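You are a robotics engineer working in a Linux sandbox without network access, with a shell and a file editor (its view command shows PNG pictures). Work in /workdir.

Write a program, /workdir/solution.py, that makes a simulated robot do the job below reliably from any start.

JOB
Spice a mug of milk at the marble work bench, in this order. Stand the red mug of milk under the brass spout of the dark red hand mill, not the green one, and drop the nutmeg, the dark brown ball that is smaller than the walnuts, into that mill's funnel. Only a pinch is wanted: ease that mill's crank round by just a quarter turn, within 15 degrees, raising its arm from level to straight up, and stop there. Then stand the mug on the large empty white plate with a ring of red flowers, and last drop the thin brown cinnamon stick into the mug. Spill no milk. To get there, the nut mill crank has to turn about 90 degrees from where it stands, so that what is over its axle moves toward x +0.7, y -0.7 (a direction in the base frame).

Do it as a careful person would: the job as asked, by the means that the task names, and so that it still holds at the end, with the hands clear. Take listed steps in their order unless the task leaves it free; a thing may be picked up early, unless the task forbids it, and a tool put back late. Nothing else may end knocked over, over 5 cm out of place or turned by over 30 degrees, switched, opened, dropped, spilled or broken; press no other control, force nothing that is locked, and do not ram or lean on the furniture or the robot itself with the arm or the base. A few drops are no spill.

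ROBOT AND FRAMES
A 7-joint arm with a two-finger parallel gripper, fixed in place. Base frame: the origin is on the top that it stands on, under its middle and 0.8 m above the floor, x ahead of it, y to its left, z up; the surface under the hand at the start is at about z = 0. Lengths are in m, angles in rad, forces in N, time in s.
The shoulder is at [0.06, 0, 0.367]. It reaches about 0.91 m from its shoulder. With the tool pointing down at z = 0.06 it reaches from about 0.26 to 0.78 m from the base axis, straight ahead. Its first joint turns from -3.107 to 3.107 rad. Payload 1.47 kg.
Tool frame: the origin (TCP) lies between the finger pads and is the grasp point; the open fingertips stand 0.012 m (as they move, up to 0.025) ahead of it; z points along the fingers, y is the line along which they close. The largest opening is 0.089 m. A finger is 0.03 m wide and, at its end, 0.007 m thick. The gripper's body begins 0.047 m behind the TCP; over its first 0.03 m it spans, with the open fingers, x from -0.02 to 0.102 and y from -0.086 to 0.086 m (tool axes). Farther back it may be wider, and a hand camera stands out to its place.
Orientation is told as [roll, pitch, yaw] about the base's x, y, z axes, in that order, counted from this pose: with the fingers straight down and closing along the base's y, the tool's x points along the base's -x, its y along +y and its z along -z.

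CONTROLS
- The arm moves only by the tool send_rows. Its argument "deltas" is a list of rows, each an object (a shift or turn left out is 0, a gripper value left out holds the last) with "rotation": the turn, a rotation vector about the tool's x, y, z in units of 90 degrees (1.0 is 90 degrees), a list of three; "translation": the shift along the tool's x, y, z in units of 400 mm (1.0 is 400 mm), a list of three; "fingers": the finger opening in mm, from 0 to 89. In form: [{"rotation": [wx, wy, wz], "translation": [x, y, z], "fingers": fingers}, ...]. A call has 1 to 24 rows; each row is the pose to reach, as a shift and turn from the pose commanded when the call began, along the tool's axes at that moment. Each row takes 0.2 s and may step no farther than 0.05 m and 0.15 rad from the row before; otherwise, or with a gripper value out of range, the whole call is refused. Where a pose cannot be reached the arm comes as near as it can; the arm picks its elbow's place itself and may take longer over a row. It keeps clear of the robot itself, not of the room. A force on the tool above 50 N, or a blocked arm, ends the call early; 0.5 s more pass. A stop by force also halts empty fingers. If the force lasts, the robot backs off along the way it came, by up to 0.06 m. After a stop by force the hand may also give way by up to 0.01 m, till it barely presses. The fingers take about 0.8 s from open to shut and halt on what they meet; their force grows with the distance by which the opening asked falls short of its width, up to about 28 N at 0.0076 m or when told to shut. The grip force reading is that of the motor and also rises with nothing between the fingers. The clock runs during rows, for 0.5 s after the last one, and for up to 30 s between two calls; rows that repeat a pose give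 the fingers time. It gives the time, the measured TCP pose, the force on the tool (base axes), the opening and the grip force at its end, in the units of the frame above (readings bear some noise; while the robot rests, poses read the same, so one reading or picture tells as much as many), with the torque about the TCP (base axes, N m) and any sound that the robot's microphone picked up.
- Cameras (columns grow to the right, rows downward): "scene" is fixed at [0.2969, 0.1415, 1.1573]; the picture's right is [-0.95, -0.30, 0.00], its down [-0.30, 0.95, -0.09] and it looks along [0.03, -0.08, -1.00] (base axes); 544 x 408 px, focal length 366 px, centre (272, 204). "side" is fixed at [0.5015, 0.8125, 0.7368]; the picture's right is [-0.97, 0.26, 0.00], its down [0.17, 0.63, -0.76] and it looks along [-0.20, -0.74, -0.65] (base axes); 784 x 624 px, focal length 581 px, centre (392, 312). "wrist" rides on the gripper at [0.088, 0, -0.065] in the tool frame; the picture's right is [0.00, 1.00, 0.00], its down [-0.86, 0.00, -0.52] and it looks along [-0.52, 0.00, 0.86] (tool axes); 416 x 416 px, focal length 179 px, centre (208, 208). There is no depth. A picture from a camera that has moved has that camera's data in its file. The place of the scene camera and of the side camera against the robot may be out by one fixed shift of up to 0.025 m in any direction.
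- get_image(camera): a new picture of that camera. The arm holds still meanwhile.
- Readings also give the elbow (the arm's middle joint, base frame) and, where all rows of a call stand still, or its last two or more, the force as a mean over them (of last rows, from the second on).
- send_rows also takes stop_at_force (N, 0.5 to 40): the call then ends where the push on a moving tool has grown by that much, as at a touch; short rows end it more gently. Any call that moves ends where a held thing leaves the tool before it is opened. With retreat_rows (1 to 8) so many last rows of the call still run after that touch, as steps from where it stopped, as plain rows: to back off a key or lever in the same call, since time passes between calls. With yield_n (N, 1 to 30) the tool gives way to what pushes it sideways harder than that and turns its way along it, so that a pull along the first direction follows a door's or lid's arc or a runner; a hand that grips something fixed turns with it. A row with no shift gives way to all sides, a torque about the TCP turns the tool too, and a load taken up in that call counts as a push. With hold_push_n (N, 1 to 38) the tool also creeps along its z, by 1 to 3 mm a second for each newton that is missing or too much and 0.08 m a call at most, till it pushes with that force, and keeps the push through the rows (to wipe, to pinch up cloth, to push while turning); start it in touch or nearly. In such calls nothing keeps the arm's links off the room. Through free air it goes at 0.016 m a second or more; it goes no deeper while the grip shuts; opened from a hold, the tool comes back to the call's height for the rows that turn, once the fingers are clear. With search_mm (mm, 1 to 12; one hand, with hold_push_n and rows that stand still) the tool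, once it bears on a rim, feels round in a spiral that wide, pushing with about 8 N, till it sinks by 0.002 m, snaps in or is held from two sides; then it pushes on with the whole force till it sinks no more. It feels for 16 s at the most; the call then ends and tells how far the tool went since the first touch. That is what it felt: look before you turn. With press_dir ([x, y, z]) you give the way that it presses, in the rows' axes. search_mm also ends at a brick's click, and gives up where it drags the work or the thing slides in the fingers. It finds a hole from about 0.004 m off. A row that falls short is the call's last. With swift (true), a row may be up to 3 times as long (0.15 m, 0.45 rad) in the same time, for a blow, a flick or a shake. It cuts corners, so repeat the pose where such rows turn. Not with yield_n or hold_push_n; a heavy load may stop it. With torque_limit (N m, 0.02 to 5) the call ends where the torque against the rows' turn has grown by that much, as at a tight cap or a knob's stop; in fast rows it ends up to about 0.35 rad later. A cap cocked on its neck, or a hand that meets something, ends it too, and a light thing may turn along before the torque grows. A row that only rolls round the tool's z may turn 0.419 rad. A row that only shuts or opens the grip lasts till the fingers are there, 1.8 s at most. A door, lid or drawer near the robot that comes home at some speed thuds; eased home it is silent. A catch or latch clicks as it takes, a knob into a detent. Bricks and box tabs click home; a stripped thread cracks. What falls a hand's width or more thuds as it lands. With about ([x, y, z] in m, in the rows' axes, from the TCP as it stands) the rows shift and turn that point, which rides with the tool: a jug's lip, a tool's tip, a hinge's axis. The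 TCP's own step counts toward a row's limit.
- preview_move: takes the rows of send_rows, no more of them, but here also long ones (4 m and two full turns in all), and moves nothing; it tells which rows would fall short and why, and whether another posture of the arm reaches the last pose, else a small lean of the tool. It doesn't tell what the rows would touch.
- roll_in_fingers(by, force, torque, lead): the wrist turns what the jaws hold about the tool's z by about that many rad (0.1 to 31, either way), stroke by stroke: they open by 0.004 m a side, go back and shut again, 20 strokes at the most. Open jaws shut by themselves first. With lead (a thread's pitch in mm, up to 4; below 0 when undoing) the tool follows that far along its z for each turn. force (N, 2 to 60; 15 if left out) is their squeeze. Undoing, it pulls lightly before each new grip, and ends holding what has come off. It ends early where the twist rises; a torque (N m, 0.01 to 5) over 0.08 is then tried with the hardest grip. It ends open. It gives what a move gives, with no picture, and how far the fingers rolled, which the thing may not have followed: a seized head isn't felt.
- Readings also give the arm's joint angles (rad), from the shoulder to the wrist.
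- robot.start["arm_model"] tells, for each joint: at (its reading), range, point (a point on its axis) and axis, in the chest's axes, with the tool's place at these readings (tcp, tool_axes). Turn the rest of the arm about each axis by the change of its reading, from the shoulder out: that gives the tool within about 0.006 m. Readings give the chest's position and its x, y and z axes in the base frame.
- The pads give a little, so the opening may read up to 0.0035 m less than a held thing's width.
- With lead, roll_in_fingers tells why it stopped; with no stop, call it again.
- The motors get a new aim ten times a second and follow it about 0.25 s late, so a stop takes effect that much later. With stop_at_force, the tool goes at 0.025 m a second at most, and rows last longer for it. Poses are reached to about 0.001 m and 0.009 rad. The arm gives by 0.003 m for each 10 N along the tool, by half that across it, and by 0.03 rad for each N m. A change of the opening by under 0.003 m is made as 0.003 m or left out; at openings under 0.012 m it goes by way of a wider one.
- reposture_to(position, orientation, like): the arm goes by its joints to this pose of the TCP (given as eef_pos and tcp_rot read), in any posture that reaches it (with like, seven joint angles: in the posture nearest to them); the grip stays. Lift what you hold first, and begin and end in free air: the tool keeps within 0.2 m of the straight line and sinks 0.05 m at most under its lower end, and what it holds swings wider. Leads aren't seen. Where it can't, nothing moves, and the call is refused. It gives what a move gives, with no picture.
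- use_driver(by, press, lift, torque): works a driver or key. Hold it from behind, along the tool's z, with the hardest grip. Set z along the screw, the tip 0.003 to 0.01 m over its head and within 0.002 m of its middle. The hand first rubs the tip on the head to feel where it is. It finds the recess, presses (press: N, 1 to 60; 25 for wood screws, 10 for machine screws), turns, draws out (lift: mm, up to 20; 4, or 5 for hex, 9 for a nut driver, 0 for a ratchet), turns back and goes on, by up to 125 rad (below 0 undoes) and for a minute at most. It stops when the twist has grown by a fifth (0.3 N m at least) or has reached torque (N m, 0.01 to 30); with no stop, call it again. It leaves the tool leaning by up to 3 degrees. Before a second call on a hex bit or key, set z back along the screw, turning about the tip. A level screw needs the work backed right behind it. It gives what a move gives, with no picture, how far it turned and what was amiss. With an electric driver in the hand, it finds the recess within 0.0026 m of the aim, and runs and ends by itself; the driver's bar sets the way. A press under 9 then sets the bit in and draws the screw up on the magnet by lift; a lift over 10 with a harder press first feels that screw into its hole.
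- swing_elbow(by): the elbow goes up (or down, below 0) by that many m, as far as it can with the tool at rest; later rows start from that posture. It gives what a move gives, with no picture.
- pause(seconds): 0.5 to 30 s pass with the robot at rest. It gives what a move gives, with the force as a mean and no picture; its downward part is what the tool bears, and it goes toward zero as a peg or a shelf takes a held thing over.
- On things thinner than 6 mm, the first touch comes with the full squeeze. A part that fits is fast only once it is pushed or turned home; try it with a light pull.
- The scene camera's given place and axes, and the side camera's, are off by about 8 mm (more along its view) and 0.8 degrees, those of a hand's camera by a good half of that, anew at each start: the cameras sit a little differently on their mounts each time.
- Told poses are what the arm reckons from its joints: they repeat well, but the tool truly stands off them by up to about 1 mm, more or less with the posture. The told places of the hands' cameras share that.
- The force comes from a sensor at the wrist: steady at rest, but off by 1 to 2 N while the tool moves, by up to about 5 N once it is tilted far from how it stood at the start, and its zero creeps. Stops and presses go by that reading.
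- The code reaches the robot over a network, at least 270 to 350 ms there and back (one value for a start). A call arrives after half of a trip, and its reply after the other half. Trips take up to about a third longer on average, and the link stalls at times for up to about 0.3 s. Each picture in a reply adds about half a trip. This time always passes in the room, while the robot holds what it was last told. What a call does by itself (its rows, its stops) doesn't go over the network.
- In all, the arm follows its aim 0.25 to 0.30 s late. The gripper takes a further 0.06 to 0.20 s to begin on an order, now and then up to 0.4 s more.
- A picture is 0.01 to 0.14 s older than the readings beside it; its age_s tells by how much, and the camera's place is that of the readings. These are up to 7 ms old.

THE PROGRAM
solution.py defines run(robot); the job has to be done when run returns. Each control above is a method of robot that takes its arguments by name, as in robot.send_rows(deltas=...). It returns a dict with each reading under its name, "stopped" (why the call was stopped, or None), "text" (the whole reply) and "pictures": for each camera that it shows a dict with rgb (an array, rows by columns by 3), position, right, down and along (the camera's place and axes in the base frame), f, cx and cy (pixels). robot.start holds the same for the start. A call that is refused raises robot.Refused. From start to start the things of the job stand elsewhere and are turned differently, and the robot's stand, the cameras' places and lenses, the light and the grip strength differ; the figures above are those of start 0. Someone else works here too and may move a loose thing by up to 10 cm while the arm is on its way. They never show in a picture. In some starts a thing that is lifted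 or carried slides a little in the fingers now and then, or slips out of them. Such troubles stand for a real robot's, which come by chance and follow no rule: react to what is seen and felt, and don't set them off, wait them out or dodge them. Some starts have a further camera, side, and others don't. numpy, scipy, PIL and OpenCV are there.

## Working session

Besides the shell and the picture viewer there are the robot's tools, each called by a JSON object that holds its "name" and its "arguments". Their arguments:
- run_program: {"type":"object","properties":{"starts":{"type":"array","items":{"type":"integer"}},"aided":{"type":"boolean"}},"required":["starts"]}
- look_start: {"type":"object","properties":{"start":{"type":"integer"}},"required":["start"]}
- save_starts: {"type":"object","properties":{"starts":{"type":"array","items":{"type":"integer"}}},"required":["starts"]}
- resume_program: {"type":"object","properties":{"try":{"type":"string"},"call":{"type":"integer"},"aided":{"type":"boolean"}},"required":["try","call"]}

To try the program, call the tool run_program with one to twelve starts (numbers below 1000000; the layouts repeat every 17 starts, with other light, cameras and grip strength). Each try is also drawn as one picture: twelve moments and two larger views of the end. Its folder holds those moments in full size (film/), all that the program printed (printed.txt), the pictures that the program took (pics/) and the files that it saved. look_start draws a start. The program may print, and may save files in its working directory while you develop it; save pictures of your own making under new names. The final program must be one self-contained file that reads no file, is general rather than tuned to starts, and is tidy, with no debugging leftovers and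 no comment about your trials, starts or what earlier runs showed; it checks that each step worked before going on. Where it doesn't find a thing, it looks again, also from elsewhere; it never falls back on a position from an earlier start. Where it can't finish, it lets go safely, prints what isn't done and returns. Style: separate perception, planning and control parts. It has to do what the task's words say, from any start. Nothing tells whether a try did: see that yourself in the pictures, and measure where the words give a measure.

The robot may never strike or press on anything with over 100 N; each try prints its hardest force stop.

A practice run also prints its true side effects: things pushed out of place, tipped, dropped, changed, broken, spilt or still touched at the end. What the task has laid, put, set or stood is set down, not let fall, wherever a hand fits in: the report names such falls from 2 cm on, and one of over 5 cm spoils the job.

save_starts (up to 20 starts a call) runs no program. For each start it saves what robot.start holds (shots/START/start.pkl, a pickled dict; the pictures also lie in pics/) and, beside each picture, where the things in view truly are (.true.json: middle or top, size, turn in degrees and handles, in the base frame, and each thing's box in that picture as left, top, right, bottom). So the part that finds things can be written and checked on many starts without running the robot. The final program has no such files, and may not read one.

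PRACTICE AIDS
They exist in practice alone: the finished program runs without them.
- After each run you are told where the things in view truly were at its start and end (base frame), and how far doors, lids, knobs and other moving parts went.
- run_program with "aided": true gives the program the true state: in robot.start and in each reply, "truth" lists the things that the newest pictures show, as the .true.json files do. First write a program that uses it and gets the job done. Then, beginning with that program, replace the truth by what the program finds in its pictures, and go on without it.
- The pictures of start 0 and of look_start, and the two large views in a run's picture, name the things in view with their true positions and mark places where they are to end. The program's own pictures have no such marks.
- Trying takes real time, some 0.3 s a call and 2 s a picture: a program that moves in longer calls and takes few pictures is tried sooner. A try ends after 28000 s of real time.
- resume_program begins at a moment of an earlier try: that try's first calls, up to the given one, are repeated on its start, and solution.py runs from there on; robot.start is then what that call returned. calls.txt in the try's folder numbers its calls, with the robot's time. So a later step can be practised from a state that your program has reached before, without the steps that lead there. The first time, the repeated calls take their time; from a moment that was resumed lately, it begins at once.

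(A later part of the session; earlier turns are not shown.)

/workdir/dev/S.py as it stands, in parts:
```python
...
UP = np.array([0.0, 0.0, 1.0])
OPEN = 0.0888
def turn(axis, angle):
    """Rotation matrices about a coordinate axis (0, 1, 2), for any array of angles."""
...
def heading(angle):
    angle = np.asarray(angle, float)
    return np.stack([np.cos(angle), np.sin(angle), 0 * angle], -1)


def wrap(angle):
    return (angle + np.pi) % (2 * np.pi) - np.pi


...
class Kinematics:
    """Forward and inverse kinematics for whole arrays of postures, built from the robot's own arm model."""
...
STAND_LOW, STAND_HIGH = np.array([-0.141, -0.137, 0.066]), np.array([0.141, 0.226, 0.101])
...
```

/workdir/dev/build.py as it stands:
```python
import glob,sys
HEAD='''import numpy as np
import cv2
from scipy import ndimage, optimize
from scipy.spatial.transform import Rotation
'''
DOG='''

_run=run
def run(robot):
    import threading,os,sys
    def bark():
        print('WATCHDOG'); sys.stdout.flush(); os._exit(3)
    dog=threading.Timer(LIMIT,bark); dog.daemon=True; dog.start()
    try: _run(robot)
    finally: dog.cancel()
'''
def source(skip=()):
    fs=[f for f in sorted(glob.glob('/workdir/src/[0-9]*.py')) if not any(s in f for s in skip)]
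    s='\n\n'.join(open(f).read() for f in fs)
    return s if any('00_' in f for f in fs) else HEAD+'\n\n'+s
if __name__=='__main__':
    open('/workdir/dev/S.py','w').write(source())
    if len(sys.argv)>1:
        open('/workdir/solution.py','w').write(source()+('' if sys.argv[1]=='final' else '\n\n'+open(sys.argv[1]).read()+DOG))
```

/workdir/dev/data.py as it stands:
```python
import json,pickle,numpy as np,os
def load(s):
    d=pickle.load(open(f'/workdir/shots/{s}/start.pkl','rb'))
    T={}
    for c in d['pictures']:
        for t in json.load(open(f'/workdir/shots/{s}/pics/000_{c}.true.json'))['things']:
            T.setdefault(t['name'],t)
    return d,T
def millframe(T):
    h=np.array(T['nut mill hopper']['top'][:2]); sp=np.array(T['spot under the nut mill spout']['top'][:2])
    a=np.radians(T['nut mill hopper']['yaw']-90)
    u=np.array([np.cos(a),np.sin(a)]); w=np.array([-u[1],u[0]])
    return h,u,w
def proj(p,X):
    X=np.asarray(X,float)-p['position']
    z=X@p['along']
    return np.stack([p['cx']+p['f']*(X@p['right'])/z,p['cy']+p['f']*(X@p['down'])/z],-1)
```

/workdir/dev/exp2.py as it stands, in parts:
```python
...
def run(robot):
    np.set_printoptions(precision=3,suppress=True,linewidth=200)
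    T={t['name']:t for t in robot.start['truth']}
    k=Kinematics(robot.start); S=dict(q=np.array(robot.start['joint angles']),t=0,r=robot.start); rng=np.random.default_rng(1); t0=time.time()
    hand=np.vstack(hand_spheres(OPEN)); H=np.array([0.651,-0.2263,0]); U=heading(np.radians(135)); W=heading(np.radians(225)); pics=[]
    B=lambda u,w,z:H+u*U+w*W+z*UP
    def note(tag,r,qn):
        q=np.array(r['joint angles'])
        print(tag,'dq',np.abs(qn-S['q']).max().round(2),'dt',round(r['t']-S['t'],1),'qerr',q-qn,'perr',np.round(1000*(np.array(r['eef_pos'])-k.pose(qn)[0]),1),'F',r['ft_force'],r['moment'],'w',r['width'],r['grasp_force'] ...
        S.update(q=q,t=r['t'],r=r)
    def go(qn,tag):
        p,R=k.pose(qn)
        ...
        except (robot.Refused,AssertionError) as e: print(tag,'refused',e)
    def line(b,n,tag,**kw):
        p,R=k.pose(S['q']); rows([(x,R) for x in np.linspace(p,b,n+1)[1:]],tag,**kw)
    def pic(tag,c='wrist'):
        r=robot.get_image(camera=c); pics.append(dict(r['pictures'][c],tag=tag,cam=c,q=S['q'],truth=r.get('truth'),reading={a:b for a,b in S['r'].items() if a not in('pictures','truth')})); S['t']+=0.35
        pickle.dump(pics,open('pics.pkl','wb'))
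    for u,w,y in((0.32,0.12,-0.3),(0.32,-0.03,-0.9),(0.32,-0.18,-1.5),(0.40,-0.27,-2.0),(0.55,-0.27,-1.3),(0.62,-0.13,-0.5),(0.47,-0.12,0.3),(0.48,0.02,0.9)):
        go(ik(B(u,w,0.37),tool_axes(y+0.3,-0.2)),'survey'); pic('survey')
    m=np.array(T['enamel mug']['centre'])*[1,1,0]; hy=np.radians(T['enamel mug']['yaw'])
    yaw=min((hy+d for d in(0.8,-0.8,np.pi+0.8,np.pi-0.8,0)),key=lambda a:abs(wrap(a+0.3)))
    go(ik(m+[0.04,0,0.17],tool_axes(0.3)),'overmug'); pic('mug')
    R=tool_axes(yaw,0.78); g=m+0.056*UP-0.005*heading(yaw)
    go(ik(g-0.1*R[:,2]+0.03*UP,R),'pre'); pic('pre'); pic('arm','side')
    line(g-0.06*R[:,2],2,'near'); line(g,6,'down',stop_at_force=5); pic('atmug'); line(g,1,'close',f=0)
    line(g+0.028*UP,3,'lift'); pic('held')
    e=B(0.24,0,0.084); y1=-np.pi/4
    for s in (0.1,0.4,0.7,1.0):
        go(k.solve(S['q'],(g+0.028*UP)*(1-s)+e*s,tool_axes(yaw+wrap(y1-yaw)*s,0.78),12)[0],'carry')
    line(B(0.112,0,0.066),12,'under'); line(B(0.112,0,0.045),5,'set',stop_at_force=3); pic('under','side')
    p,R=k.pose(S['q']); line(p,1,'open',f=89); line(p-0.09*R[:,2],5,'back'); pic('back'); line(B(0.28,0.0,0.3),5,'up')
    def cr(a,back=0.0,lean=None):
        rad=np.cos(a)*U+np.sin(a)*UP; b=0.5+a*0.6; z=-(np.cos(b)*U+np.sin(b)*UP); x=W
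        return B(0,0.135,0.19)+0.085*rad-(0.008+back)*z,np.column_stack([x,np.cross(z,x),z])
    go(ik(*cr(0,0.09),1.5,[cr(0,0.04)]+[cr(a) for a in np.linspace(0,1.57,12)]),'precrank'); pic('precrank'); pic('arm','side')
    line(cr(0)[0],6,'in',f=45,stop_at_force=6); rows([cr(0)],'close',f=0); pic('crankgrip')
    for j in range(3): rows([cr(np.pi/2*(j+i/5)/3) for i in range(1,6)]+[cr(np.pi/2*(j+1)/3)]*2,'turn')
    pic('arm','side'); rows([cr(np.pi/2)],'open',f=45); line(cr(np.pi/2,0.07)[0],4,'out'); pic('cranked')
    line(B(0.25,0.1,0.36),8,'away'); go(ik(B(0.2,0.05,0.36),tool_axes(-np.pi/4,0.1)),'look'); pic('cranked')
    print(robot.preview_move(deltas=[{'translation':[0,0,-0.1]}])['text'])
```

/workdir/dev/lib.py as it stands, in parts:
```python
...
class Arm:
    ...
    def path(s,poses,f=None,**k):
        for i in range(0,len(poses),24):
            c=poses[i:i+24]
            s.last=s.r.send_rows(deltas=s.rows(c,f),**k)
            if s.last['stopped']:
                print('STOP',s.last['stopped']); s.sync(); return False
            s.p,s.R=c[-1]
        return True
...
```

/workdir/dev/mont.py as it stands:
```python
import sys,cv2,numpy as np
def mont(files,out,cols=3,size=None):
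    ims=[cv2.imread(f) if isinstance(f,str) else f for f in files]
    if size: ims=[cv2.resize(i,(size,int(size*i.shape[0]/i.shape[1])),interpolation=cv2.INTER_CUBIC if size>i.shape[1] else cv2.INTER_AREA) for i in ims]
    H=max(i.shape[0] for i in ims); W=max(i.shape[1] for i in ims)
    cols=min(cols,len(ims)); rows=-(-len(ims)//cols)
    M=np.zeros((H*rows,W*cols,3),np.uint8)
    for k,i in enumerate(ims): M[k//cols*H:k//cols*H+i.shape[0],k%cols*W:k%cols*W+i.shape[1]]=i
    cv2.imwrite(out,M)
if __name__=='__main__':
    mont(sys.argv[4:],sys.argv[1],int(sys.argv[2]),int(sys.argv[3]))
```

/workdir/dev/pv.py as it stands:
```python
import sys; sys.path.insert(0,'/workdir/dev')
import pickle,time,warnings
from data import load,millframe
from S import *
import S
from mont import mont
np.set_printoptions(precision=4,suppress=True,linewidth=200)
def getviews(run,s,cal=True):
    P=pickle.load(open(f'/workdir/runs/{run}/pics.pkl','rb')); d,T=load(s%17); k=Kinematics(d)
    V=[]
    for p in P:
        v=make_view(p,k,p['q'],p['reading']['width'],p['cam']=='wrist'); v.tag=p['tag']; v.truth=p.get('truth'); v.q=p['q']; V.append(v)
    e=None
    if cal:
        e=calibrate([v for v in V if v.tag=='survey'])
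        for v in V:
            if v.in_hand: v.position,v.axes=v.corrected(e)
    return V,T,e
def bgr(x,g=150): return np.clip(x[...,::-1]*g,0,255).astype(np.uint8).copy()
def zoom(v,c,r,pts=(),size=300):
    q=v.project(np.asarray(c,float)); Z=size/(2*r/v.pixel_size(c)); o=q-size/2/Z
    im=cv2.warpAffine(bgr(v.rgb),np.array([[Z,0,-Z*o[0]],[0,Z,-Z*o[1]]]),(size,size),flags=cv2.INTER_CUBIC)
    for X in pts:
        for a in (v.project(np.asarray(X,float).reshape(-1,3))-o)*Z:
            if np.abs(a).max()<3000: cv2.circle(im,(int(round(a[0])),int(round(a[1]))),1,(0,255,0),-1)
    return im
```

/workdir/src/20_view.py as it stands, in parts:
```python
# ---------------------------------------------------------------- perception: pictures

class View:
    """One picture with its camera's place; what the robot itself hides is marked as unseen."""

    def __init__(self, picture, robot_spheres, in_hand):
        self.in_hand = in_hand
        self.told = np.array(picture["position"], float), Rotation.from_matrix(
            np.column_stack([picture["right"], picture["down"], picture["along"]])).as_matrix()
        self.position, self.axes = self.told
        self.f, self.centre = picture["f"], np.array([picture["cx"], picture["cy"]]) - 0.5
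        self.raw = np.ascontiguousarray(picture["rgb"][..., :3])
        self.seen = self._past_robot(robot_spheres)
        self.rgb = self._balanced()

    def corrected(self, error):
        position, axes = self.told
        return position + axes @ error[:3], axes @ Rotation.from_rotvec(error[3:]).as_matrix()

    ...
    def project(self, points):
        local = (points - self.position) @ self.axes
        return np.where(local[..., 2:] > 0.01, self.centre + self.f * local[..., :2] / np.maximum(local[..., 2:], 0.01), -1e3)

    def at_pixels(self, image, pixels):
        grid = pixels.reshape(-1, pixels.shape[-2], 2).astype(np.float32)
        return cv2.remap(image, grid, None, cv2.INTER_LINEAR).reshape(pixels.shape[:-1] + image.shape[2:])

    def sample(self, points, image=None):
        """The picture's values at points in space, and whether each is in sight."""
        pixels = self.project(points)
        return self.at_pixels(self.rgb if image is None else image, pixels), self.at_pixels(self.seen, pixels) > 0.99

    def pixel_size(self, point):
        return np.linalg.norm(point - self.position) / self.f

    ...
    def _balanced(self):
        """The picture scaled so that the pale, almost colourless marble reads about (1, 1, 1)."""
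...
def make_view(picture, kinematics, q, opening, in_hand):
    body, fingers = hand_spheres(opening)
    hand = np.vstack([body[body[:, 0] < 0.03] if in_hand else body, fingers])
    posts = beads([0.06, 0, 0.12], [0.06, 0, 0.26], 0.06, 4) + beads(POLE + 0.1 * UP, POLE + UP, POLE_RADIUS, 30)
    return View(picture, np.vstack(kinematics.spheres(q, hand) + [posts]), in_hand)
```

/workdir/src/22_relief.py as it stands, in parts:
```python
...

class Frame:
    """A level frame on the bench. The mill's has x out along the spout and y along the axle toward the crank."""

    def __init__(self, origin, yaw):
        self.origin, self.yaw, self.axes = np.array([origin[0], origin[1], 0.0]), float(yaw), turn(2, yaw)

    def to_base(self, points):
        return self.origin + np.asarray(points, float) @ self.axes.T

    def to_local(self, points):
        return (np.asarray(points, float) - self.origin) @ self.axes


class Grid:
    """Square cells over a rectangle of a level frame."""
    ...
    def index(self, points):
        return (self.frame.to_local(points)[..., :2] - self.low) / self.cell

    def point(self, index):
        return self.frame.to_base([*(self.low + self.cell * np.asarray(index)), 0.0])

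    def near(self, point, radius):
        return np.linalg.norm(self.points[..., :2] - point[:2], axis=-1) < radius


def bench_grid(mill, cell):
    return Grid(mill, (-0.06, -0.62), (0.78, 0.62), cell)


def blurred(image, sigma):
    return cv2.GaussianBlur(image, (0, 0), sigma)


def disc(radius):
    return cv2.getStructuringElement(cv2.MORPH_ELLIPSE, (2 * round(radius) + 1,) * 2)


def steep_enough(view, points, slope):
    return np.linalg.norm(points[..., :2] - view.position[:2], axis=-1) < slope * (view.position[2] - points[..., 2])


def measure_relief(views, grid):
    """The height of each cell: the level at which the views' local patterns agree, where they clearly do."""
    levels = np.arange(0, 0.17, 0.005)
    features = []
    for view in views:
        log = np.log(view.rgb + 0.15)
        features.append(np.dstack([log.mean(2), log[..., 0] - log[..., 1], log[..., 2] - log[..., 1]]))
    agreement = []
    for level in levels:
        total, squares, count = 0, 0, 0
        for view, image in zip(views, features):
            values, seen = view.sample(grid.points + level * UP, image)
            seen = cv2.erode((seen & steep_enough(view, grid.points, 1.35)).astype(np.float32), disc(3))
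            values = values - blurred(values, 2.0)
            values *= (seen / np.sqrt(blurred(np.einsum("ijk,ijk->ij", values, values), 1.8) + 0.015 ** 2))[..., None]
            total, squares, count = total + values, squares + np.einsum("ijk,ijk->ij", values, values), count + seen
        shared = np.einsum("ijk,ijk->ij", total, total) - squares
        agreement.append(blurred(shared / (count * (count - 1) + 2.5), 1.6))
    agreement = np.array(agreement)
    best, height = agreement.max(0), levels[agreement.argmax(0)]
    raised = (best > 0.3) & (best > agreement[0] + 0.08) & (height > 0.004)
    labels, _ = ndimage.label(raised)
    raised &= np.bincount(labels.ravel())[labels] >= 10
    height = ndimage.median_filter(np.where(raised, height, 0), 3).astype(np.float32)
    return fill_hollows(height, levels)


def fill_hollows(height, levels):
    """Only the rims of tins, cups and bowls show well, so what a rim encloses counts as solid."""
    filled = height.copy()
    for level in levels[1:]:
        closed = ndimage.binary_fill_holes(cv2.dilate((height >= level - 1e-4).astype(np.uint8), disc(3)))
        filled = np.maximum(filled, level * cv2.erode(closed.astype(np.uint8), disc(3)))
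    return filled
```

View /workdir/v/m.png

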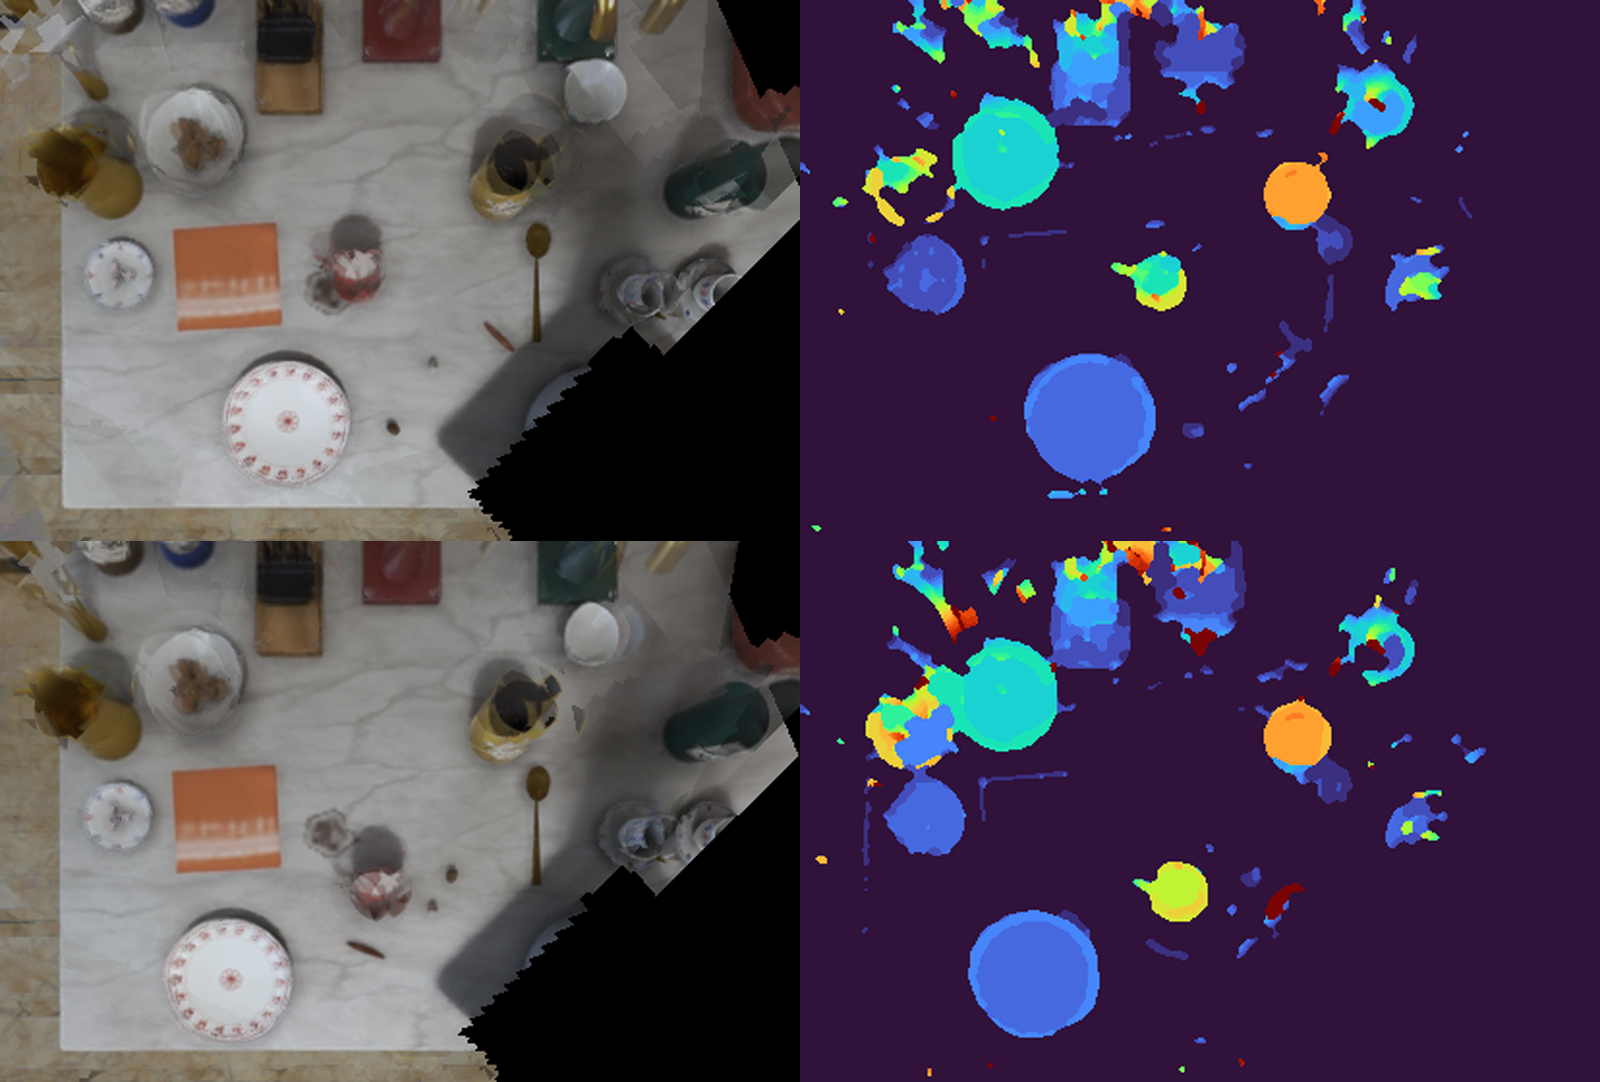

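```bash
cd /workdir; python3 - <<'E'
s=open('src/22_relief.py').read()
a=s.index("    labels, _ = ndimage.label(raised)"); b=s.index("def fill_hollows")
s=s[:a]+'''    raised &= box_distance(grid.points + 0.08 * UP, STAND_LOW, STAND_HIGH) > 0.008
    labels, number = ndimage.label(raised)
    girth = grid.cell * np.sqrt(np.bincount(labels.ravel()))
    tall = ndimage.mean(height, labels, np.arange(number + 1))
    raised &= (girth > np.maximum(0.009, 0.3 * tall))[labels]
    height = fill_hollows(ndimage.median_filter(np.where(raised, height, 0), 3), levels)
    hidden = (count < 3) & (box_distance(grid.points + 0.08 * UP, STAND_LOW, STAND_HIGH) > 0.07)
    hidden = cv2.morphologyEx(hidden.astype(np.uint8), cv2.MORPH_OPEN, disc(6))
    return np.maximum(height + 0.005 * (height > 0), UNSEEN_HEIGHT * hidden)


'''+s[b:]
s=s.replace("        agreement.append(blurred(shared / (count * (count - 1) + 2.5), 1.6))\n","        agreement.append(blurred(shared / (count * (count - 1) + 2.5), 1.6))\n        counts.append(count)\n").replace("    agreement = []\n","    agreement, counts = [], []\n").replace("hidden = (count < 3)","hidden = (np.max(counts[:8], 0) < 3)")
s=s.replace("class Frame:","UNSEEN_HEIGHT = 0.1\n\n\nclass Frame:")
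s=s.replace("def blurred(",'''def box_distance(points, low, high):
    out = np.maximum(low - points, points - high)
    return np.sqrt(np.einsum("...i,...i", *[np.maximum(out, 0)] * 2)) + np.minimum(out.max(-1), 0)


def blurred(''')
open('src/22_relief.py','w').write(s)
s=open('src/20_view.py').read()
s=s.replace("        self.rgb = self._balanced()\n","""        self.rgb = self._balanced()
        r, g, b = np.moveaxis(np.log(self.rgb + 0.1), -1, 0)
        self.rosy, self.golden = r - g, g - b
        self.ink, self.dark = -np.minimum(g, b), -np.maximum(r, g)
""")
s=s.replace("    def corrected(",'''    def colour(self, name):
        """How much each pixel looks like a material, from 0 to 1."""
        rosy, golden = self.rosy, self.golden
        return {"red": lambda: ramp(rosy, 0.12, 0.35) * ramp(rosy - 2 * golden, 0.0, 0.2),
                "copper": lambda: ramp(rosy, 0.3, 0.5) * ramp(golden, 0.1, 0.25),
                "brass": lambda: ramp(golden, 0.15, 0.35) * ramp(golden - rosy, -0.05, 0.1),
                "wood": lambda: ramp(rosy + golden, 0.08, 0.25) * ramp(self.dark, 0.2, 0.5)}[name]()

    def corrected(''')
s=s.replace("class View:",'''def ramp(x, low, high):
    return np.clip((x - low) / (high - low), 0, 1)


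class View:''')
open('src/20_view.py','w').write(s)
E
cat > src/24_find.py <<'E'
# ---------------------------------------------------------------- perception: the things of the job

Thing = namedtuple("Thing", "position yaw")

MUG_RADIUS, MUG_HEIGHT, HANDLE_REACH = 0.040, 0.075, 0.071
PLATE_RADIUS, PLATE_FLOOR, PLATE_HEIGHT = 0.095, 0.009, 0.022
SPOUT, FUNNEL_RIM, FUNNEL_FLOOR = np.array([0.105, 0.0, 0.0]), 0.275, 0.23
AXLE_HEIGHT, CRANK_RADIUS, KNOB_SIDE = 0.19, 0.085, 0.132
Small = namedtuple("Small", "name length width")
NUTMEG, CINNAMON = Small("nutmeg", 0.024, 0.018), Small("cinnamon stick", 0.070, 0.011)


def hoop(centre, radius, axis=2, count=24):
    return np.asarray(centre, float) + radius * np.roll(heading(np.arange(count) * 2 * np.pi / count), axis + 1, -1)


def ball(centre, radius):
    return np.vstack([hoop(centre, radius, axis, 12) for axis in range(3)])


def knob_centre(angle):
    """The middle of the crank's wooden knob in the mill's frame; angle 0 is level, toward the spout."""
    return np.stack([CRANK_RADIUS * np.cos(angle), KNOB_SIDE + 0 * angle, AXLE_HEIGHT + CRANK_RADIUS * np.sin(angle)], -1)


def crank_parts(angle):
    knob = knob_centre(angle)
    arm = np.vstack([ball([0, 0.089, AXLE_HEIGHT], 0.005), ball([knob[0], 0.089, knob[2]], 0.005)])
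    return [("brass", arm), ("wood", np.vstack([hoop(knob + [0, y, 0], r, 1, 12) for y, r in (
        (-0.035, 0.005), (-0.012, 0.0095), (0.01, 0.0115), (0.027, 0.009), (0.035, 0.005))]))]


def mill_parts():
    """The red mill without its crank, as convex parts: (material, corner points in the mill's frame)."""
    return [
        ("red", np.array(list(itertools.product((-0.075, 0.039), (-0.057, 0.057), (0.0, 0.011))))),
        ("red", np.vstack([hoop([0, 0, 0.02], 0.021), hoop([0, 0, 0.17], 0.018)])),
        ("red", np.vstack([hoop([0, y, AXLE_HEIGHT], 0.034, 1) for y in (-0.046, 0.046)])),
        ("copper", np.vstack([hoop([0, 0, 0.222], 0.026), hoop([0, 0, FUNNEL_RIM], 0.05)])),
        ("brass", np.vstack([ball([0.03, 0, 0.172], 0.014), ball([0.098, 0, 0.146], 0.014)])),
        ("brass", np.vstack([ball([0.098, 0, 0.146], 0.014), hoop([0.105, 0, 0.124], 0.013)])),
        ("brass", np.vstack([hoop([0, y, AXLE_HEIGHT], 0.013, 1) for y in (0.046, 0.075)])),
    ]


def mug_body(position):
    return position + np.vstack([hoop([0, 0, 0.001], 0.034, 2, 36), hoop([0, 0, 0.071], 0.0385, 2, 36)])


def hull_of(view, points):
    """Indices of the points on the outline, anticlockwise, and all the points' pixels."""
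    pixels = view.project(points).astype(np.float32)
    return cv2.convexHull(pixels, returnPoints=False)[:, 0], pixels


def covered(pixels, outline, margin):
    side = np.roll(outline, -1, 0) - outline
    side = side / (np.linalg.norm(side, axis=1, keepdims=True) + 1e-6)
    offset = pixels[..., None, :] - outline
    return (side[:, 0] * offset[..., 1] - side[:, 1] * offset[..., 0] > -margin).all(-1)


def outline_of(view, solids, spacing=0.005):
    """Points in space along the joint outline of convex solids, and the outward normal in the picture at each."""
    hulls, points, normals = [hull_of(view, s) for s in solids], [np.zeros((0, 3))], [np.zeros((0, 2))]
    for k, (solid, (order, pixels)) in enumerate(zip(solids, hulls)):
        if pixels.min() <= -1e3:
            continue
        corners = solid[np.append(order, order[0])]
        way = np.append(0, np.cumsum(np.linalg.norm(np.diff(corners, axis=0), axis=1)))
        line = np.column_stack([np.interp(np.arange(0, way[-1], spacing), way, c) for c in corners.T])
        drawn = view.project(line)
        along = np.roll(drawn, -1, 0) - np.roll(drawn, 1, 0)
        free = np.ones(len(line), bool)
        for j, (other_order, other) in enumerate(hulls):
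            if j != k:
                free &= ~covered(drawn, other[other_order], 0.2)
        points.append(line[free])
        normals.append((along[:, ::-1] * [1, -1] / (np.linalg.norm(along, axis=1, keepdims=True) + 1e-9))[free])
    return np.vstack(points), np.vstack(normals)


def edge_support(view, points, normals, reach):
    """How much darker the picture is just inside an outline than just outside (0 to 1), and what is in sight."""
    pixels = view.project(points)
    inside, outside = [view.at_pixels(view.ink, pixels + s * reach * normals) for s in (-1, 1)]
    seen = view.at_pixels(view.seen, pixels) > 0.99
    return np.tanh((inside - outside) / 0.6) * seen, seen


def fit_outline(views, frame, solids, stages):
    """Shift and turn a frame until the solids' outline lies on the pictures' edges. Also gives the share that does."""
    for shift, swing in stages:
        steps = np.linspace(-1, 1, 9)
        trials = np.array(list(itertools.product(shift * steps, shift * steps, swing * steps if swing else [0.0])))
        score, hits, total = 0, 0, 0
        for view in views:
            points, normals = outline_of(view, [frame.to_base(s) for s in solids])
            if len(points):
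                moved = (points - frame.origin) @ np.swapaxes(turn(2, trials[:, 2]), 1, 2) + frame.origin
                reach = max(0.8, 0.25 * shift / view.pixel_size(frame.origin))
                support, seen = edge_support(view, moved + trials[:, None] * [1, 1, 0], normals, reach)
                score, hits, total = score + support.sum(1), hits + (support > 0.15).sum(1), total + seen.sum(1)
        if np.min(total) < 20:
            return frame, 0.0
        best = np.argmax(score)
        frame = Frame(frame.origin[:2] + trials[best, :2], frame.yaw + trials[best, 2])
    return frame, hits[best] / total[best]


def mosaic(views, grid, height, image_of, slope=1.6):
    """The mean of the views' maps, laid flat at a height, and how many views see each cell."""
    total, count = np.zeros(grid.shape, np.float32), np.zeros(grid.shape, np.float32)
    for view in views:
        values, seen = view.sample(grid.points + height * UP, image_of(view))
        seen &= steep_enough(view, grid.points + height * UP, slope)
        total, count = total + values * seen, count + seen
    return total / np.maximum(count, 1), count


def ring_mean(values, count, cell, inner, outer, sector=None):
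    """The mean of a map over a ring (or over one quarter of it) round every cell, and the share that was seen."""
    x, y = cell * np.mgrid[(slice(-int(outer / cell) - 1, int(outer / cell) + 2),) * 2]
    kernel = np.clip(np.minimum(np.hypot(x, y) - inner, outer - np.hypot(x, y)) / cell + 0.5, 0, 1)
    if sector is not None:
        kernel = kernel * (np.abs(wrap(np.arctan2(y, x) - sector * np.pi / 2)) <= np.pi / 4)
    seen = (count > 0).astype(np.float32)
    total, share = [cv2.filter2D(m, -1, kernel / kernel.sum(), borderType=cv2.BORDER_CONSTANT) for m in (values * seen, seen)]
    return total / np.maximum(share, 0.3), share


def peaks(score, grid, floor, apart, most):
    score, found = score.copy(), []
    while len(found) < most and score.max() > floor:
        found.append(grid.point(np.unravel_index(score.argmax(), score.shape)))
        score[grid.near(found[-1], apart)] = floor
    return found


def around(point, reach, cell):
    return Grid(Frame(point, 0.0), (-reach, -reach), (reach, reach), cell)


def mill_likeness(view, colours, frame, slack):
    """How well the mill's colours match a picture, allowing for a camera that is `slack` off; None if unseen."""
    parts = [(name, frame.to_base(points)) for name, points in mill_parts() + crank_parts(0.0)]
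    parts.sort(key=lambda part: -np.linalg.norm(part[1].mean(0) - view.position))
    corners = view.project(np.vstack([p for _, p in parts]))
    if corners.min() <= -1e3:
        return None
    scale, names = min(1.0, view.pixel_size(frame.origin) / 0.004), list(colours)
    pad = int(slack / view.pixel_size(frame.origin + AXLE_HEIGHT * UP) * scale) + 1
    low = corners.min(0)
    size = np.minimum(np.ceil((corners.max(0) - low) * scale).astype(int) + 1, 400)
    labels = np.zeros(size[::-1], np.uint8)
    for name, points in parts:
        order, pixels = hull_of(view, points)
        cv2.fillConvexPoly(labels, np.int32((pixels[order] - low) * scale * 8), names.index(name) + 1, shift=3)
    window = np.array([[scale, 0, pad - scale * low[0]], [0, scale, pad - scale * low[1]]])
    crop = lambda image: cv2.warpAffine(image, window, tuple(int(n) for n in size + 2 * pad))
    seen, match, weight = crop(view.seen), 0, 0
    for k, name in enumerate(names):
        mask = (labels == k + 1).astype(np.float32) / max(12, np.sum(labels == k + 1))
        mask *= 0.5 if name == "wood" else 1.0
        match = match + cv2.matchTemplate(crop(colours[name]) * seen, mask, cv2.TM_CCORR)
        weight = weight + cv2.matchTemplate(seen, mask, cv2.TM_CCORR)
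    best = np.unravel_index(np.argmax(match - 0.3 * weight), match.shape)
    return match[best], weight[best]


def spot_mill(views):
    """The red mill's rough frame, from pictures whose cameras may be a few centimetres off."""
    colours = [{name: v.colour(name) for name in ("red", "copper", "brass", "wood")} for v in views]
    grid, votes = around(np.zeros(3), 1.0, 0.01), []
    for view, maps in zip(views, colours):
        funnel, body = [mosaic([view], grid, z, lambda _: blurred(maps[name], 1.5), 4)[0] for name, z in (("copper", 0.25), ("red", 0.12))]
        votes.append(blurred(funnel, 2) * (0.3 + np.minimum(blurred(body, 5), 0.2) * 3.5))

    def likeness(frame, slack):
        found = [mill_likeness(v, c, frame, 0.01 if v.in_hand else slack) for v, c in zip(views, colours)]
        match, weight = np.sum([f for f in found if f] + [(0, 1.0)], 0)
        return match / weight

    spots = peaks(np.sum(votes, 0) * ~grid.near(np.zeros(3), 0.25), grid, 0.15, 0.04, 10)
    frames = [Frame(p, yaw) for p in spots for yaw in np.arange(16) * np.pi / 8]
    frames = sorted(frames, key=lambda f: -likeness(f, 0.04))[:3]
    for step, slack in ((0.02, 0.035), (0.01, 0.03), (0.01, 0.025), (0.005, 0.02)):
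        moves = np.vstack([np.zeros(3), np.eye(3), -np.eye(3)]) * [step, step, 9 * step]
        frames = [max((Frame(f.origin[:2] + m[:2], f.yaw + m[2]) for m in moves), key=lambda g: likeness(g, slack)) for f in frames]
    best = max(frames, key=lambda f: likeness(f, 0.02), default=None)
    return best if best and likeness(best, 0.025) > 0.3 else None


def fit_mill(views, frame):
    solids = [points for _, points in mill_parts() + crank_parts(0.0)]
    views = [v for v in views if np.linalg.norm(v.position - frame.origin) < 0.75]
    frame, share = fit_outline(views, frame, solids, ((0.03, 0.2), (0.012, 0.08), (0.005, 0.03), (0.002, 0.012)))
    return frame if share > 0.5 else None


def crank_angle(views, mill):
    """The angle at which the crank's arm and knob show best, or None."""
    angles, scores = np.radians(np.arange(-60, 150, 2)), []
    for angle in angles:
        solids, total, count = [mill.to_base(p) for _, p in crank_parts(angle)], 0, 0
        for view in views:
            points, normals = outline_of(view, solids, 0.004)
            if len(points):
                support, seen = edge_support(view, points, normals, 1.0)
                total, count = total + support.sum(), count + seen.sum()
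        scores.append(total / (count + 20))
    return angles[np.argmax(scores)] if max(scores) > 0.2 else None


def fit_mug(views, position):
    """The mug's foot, by the outline of its body and rim, from a guess that is good to a centimetre."""
    solids = [mug_body(np.zeros(3)), np.vstack([hoop([0, 0, z], MUG_RADIUS, 2, 36) for z in (0.0722, 0.0738)])]
    solids = [s + position[2] * UP for s in solids]
    frame, share = fit_outline(views, Frame(position, 0.0), solids, ((0.012, 0), (0.004, 0), (0.0012, 0)))
    found = frame.origin + position[2] * UP
    wall = [v.sample(found + hoop([0, 0, 0.062], 0.034), v.colour("red")) for v in views]
    red = sum(r[s].sum() for r, s in wall) / max(1, sum(s.sum() for _, s in wall))
    return found if share > 0.6 and red > 0.3 else None


def mug_handle(views, position):
    """The direction of the black handle: a dark streak that stands out from the rim."""
    angles, score = np.radians(np.arange(0, 360, 2)), 0
    out, across = heading(angles)[:, None], heading(angles + np.pi / 2)[:, None]
    curve = np.array([[0.047, 0.062], [0.054, 0.062], [0.061, 0.058], [0.066, 0.050], [0.066, 0.038], [0.060, 0.026]])
    points = position + out * curve[:, :1] + curve[:, 1:] * UP
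    for view in views:
        order, pixels = hull_of(view, mug_body(position))
        (middle, seen), (left, _), (right, _) = [view.sample(points + s * 0.009 * across, view.dark) for s in (0, 1, -1)]
        seen &= ~covered(view.project(points), pixels[order], 0.002 / view.pixel_size(position))
        score = score + np.sum(seen * np.clip(middle - np.maximum(left, right), 0, 0.8), 1)
    return angles[np.argmax(score)] if np.max(score) > 0.8 else None


def find_mug(views, grid, floor=0.0):
    red, count = mosaic(views, grid, floor + 0.066, lambda v: v.colour("red"))
    rim = np.sort([ring_mean(red, count, grid.cell, 0.030, 0.039, k)[0] for k in range(4)], 0)[:3].mean(0)
    milk, beyond = ring_mean(red, count, grid.cell, 0, 0.015)[0], ring_mean(red, count, grid.cell, 0.05, 0.06)[0]
    for guess in peaks(rim - beyond - 0.4 * milk, grid, 0.1, 0.03, 3):
        close = [v for v in views if steep_enough(v, guess, 1.6)]
        position = fit_mug(close, guess + floor * UP)
        if position is not None:
            return Thing(position, mug_handle(close, position))
    return None


def find_plate(views, grid):
    """The plate by its ring of red flowers round a white well."""
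    red, count = mosaic(views, grid, 0.017, lambda v: ramp(v.rosy - np.maximum(v.golden, 0), 0.03, 0.3))
    pale = mosaic(views, grid, 0.012, lambda v: ramp(v.ink, 0.8, 0.3))[0]
    ring = lambda *radii, values=red: ring_mean(values, count, grid.cell, *radii)
    flowers = np.sort([ring(0.068, 0.081, k)[0] for k in range(4)], 0)
    score = np.minimum(flowers[:3].mean(0), 2 * flowers[1]) - ring(0.05, 0.063)[0] - ring(0.095, 0.103)[0]
    score *= (ring(0.0, 0.06, values=pale)[0] > 0.5) & (ring(0.068, 0.081)[1] > 0.5)
    found = peaks(blurred(score, 0.8), grid, 0.08, 0.1, 1)
    return Thing(found[0], 0.0) if found else None


def find_small(views, grid, kind, floor=0.0):
    """All brown things of the kind's size and shape that lie alone, the likeliest first."""
    level, found = floor + kind.width / 2, []
    warm, count = mosaic(views, grid, level, lambda v: np.clip(v.rosy + v.golden, 0, 1))
    golden, ink = [mosaic(views, grid, level, image)[0] for image in (lambda v: v.golden, lambda v: v.ink)]
    labels, _ = ndimage.label((warm > 0.13) & (ink > 0.25))
    pad = int(0.012 / grid.cell)
    for label, box in enumerate(ndimage.find_objects(labels), 1):
        box = tuple(slice(max(0, s.start - pad), s.stop + pad) for s in box)
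        blob = labels[box] == label
        peak = np.percentile(warm[box][blob], 85)
        blob &= warm[box] > 0.45 * peak
        if not 0.3 < blob.sum() * grid.cell ** 2 / (kind.length * kind.width) < 1.6:
            continue
        cells = grid.points[box][blob]
        spread, axes = np.linalg.eigh(np.cov(cells[:, :2].T))
        width, length = 4 * np.sqrt(np.maximum(spread, 1e-9))
        halo = ndimage.binary_dilation(blob, disc(pad / 2)) & ~ndimage.binary_dilation(blob, disc(pad / 4))
        misfit = abs(np.log(length / kind.length)) + 0.6 * abs(np.log(width / kind.width))
        brassy = golden[box][blob].mean() > 0.62 * warm[box][blob].mean()
        alone = np.median(warm[box][halo]) < 0.35 * peak and np.mean(count[box][halo] > 0) > 0.9
        if misfit < 0.65 and peak > 0.18 and alone and not brassy:
            found.append((misfit - peak, Thing(cells.mean(0) + level * UP, np.arctan2(axes[1, 1], axes[0, 1]))))
    return [thing for _, thing in sorted(found, key=lambda f: f[0])]
E
python3 dev/build.py; cat > /tmp/a.py <<'E'
import sys; sys.path.insert(0,'/workdir/dev')
from pv import *
ims=[]
def tr(T,n):
    p=np.array(T[n]['centre']); y=np.radians(T[n]['yaw'])
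    return (p*[1,1,0]-0.015*heading(y) if 'mug' in n else p),y
def rep(n,f,T):
    if not f: print('  ',n,None); return
    p,y=tr(T,n); print('  ',n,np.round(1000*(f.position-p)[:2],1),None if f.yaw is None else round(np.degrees(wrap(f.yaw-y))))
for s in (0,15):
    V,T,e=getviews(f'005_start{s}',s); h,u,w=millframe(T); mill=Frame(h,np.arctan2(u[1],u[0])); Sv=V[:8]
    t=time.time(); m=fit_mill(Sv,Frame(h+[0.015,-0.01],mill.yaw+0.1)); print('mill',m and (m.origin-mill.origin,m.yaw-mill.yaw),time.time()-t)
    g=bench_grid(mill,0.003)
    rep('enamel mug',find_mug(Sv,g),T); rep('enamel mug',find_mug(V[8:9],around(tr(T,'enamel mug')[0],0.2,0.003)),T); print('   pre',fit_mug(V[9:10],tr(T,'enamel mug')[0]+[0.005,0.005,0])-tr(T,'enamel mug')[0])
    rep('dessert plate',find_plate(Sv,g),T)
    for kind in (NUTMEG,CINNAMON):
        for f in find_small(Sv,bench_grid(mill,0.0015),kind): rep(kind.name,f,T)
        for f in find_small(Sv[7:8],bench_grid(mill,0.0015),kind): rep(kind.name,f,T)
    print('crank',[crank_angle([v],mill) for v in V if v.tag in('cranked','precrank','back')],crank_angle(Sv,mill),time.time()-t)
    for v in V:
        if v.tag in('back','precrank','cranked') or v is V[1]:
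            ang=np.radians(90.7 if s else -10.8) if v.tag=='cranked' else 0.
            if len(ims)<8: ims.append(zoom(v,mill.to_base([0.03,0.04,0.16]),0.17,[outline_of(v,[mill.to_base(p) for _,p in mill_parts()+crank_parts(ang)])[0]],480))
mont(ims,'v/m.png',4)
for s in range(17):
    d,T=load(s); k=Kinematics(d); h,u,w=millframe(T); o=[]
    V={c:make_view(p,k,d['joint angles'],OPEN,c=='wrist') for c,p in d['pictures'].items()}
    for cams in(('scene','wrist','side'),('scene','wrist')):
        t=time.time(); m=spot_mill([V[c] for c in cams]); o.append(m and (np.round(1000*(m.origin[:2]-h)).tolist(),round(np.degrees(wrap(m.yaw-np.arctan2(u[1],u[0]))))))
    print(s,o,round(time.time()-t,1))
E
timeout 500 python3 /tmp/a.py
```

```text
mill (array([ 0.0022, -0.0018,  0.    ]), 0.00749999999999984) 0.527397871017456
   enamel mug [ 1.5 -2.7] 2
   enamel mug [ 0.7 -2. ] 0
   pre [-0.0007 -0.001   0.    ]
   dessert plate [ 1.4 -1.8] 169
   nutmeg [ 2.5 -1.4] -18
   nutmeg [ 2.1 -2.7] -22
   cinnamon stick [-0.2 -0.9] 179
   cinnamon stick [-1.2 -1.2] 179
crank [np.float64(-0.03490658503988659), np.float64(0.0), None, np.float64(-0.17453292519943295)] None 4.503536701202393
mill (array([ 0.0008, -0.0003,  0.    ]), -0.020000000000000018) 0.5932416915893555
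   enamel mug [0.3 0.1] 1
   enamel mug [ 1.3 -1. ] 1
   pre [ 0.0042 -0.0016  0.    ]
   dessert plate [-2.3 -0.3] -143
   nutmeg [-0.2  1.1] 171
   nutmeg [-0.9  0.5] 177
   cinnamon stick [2.3 1.6] -2
   cinnamon stick [0.8 0.8] -2
crank [np.float64(0.0), None, None, np.float64(1.0471975511965976)] -0.03490658503988659 4.188302516937256
Traceback (most recent call last):
  File "/tmp/a.py", line 29, in <module>
    t=time.time(); m=spot_mill([V[c] for c in cams]); o.append(m and (np.round(1000*(m.origin[:2]-h)).tolist(),round(np.degrees(wrap(m.yaw-np.arctan2(u[1],u[0]))))))
                     ~~~~~~~~~^^^^^^^^^^^^^^^^^^^^^^
  File "/workdir/dev/S.py", line 594, in spot_mill
    frames = sorted(frames, key=lambda f: -likeness(f, 0.04))[:3]
             ~~~~~~^^^^^^^^^^^^^^^^^^^^^^^^^^^^^^^^^^^^^^^^^^
  File "/workdir/dev/S.py", line 594, in <lambda>
    frames = sorted(frames, key=lambda f: -likeness(f, 0.04))[:3]
                                           ~~~~~~~~^^^^^^^^^
  File "/workdir/dev/S.py", line 588, in likeness
    found = [mill_likeness(v, c, frame, 0.01 if v.in_hand else slack) for v, c in zip(views, colours)]
             ~~~~~~~~~~~~~^^^^^^^^^^^^^^^^^^^^^^^^^^^^^^^^^^^^^^^^^^^
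  File "/workdir/dev/S.py", line 573, in mill_likeness
    match = match + cv2.matchTemplate(crop(colours[name]) * seen, mask, cv2.TM_CCORR)
                    ~~~~~~~~~~~~~~~~~^^^^^^^^^^^^^^^^^^^^^^^^^^^^^^^^^^^^^^^^^^^^^^^^
cv2.error: OpenCV(4.12.0) /io/opencv/modules/imgproc/src/templmatch.cpp:1168: error: (-215:Assertion failed) (depth == CV_8U || depth == CV_32F) && type == _templ.type() && _img.dims() <= 2 in function 'matchTemplate'
```

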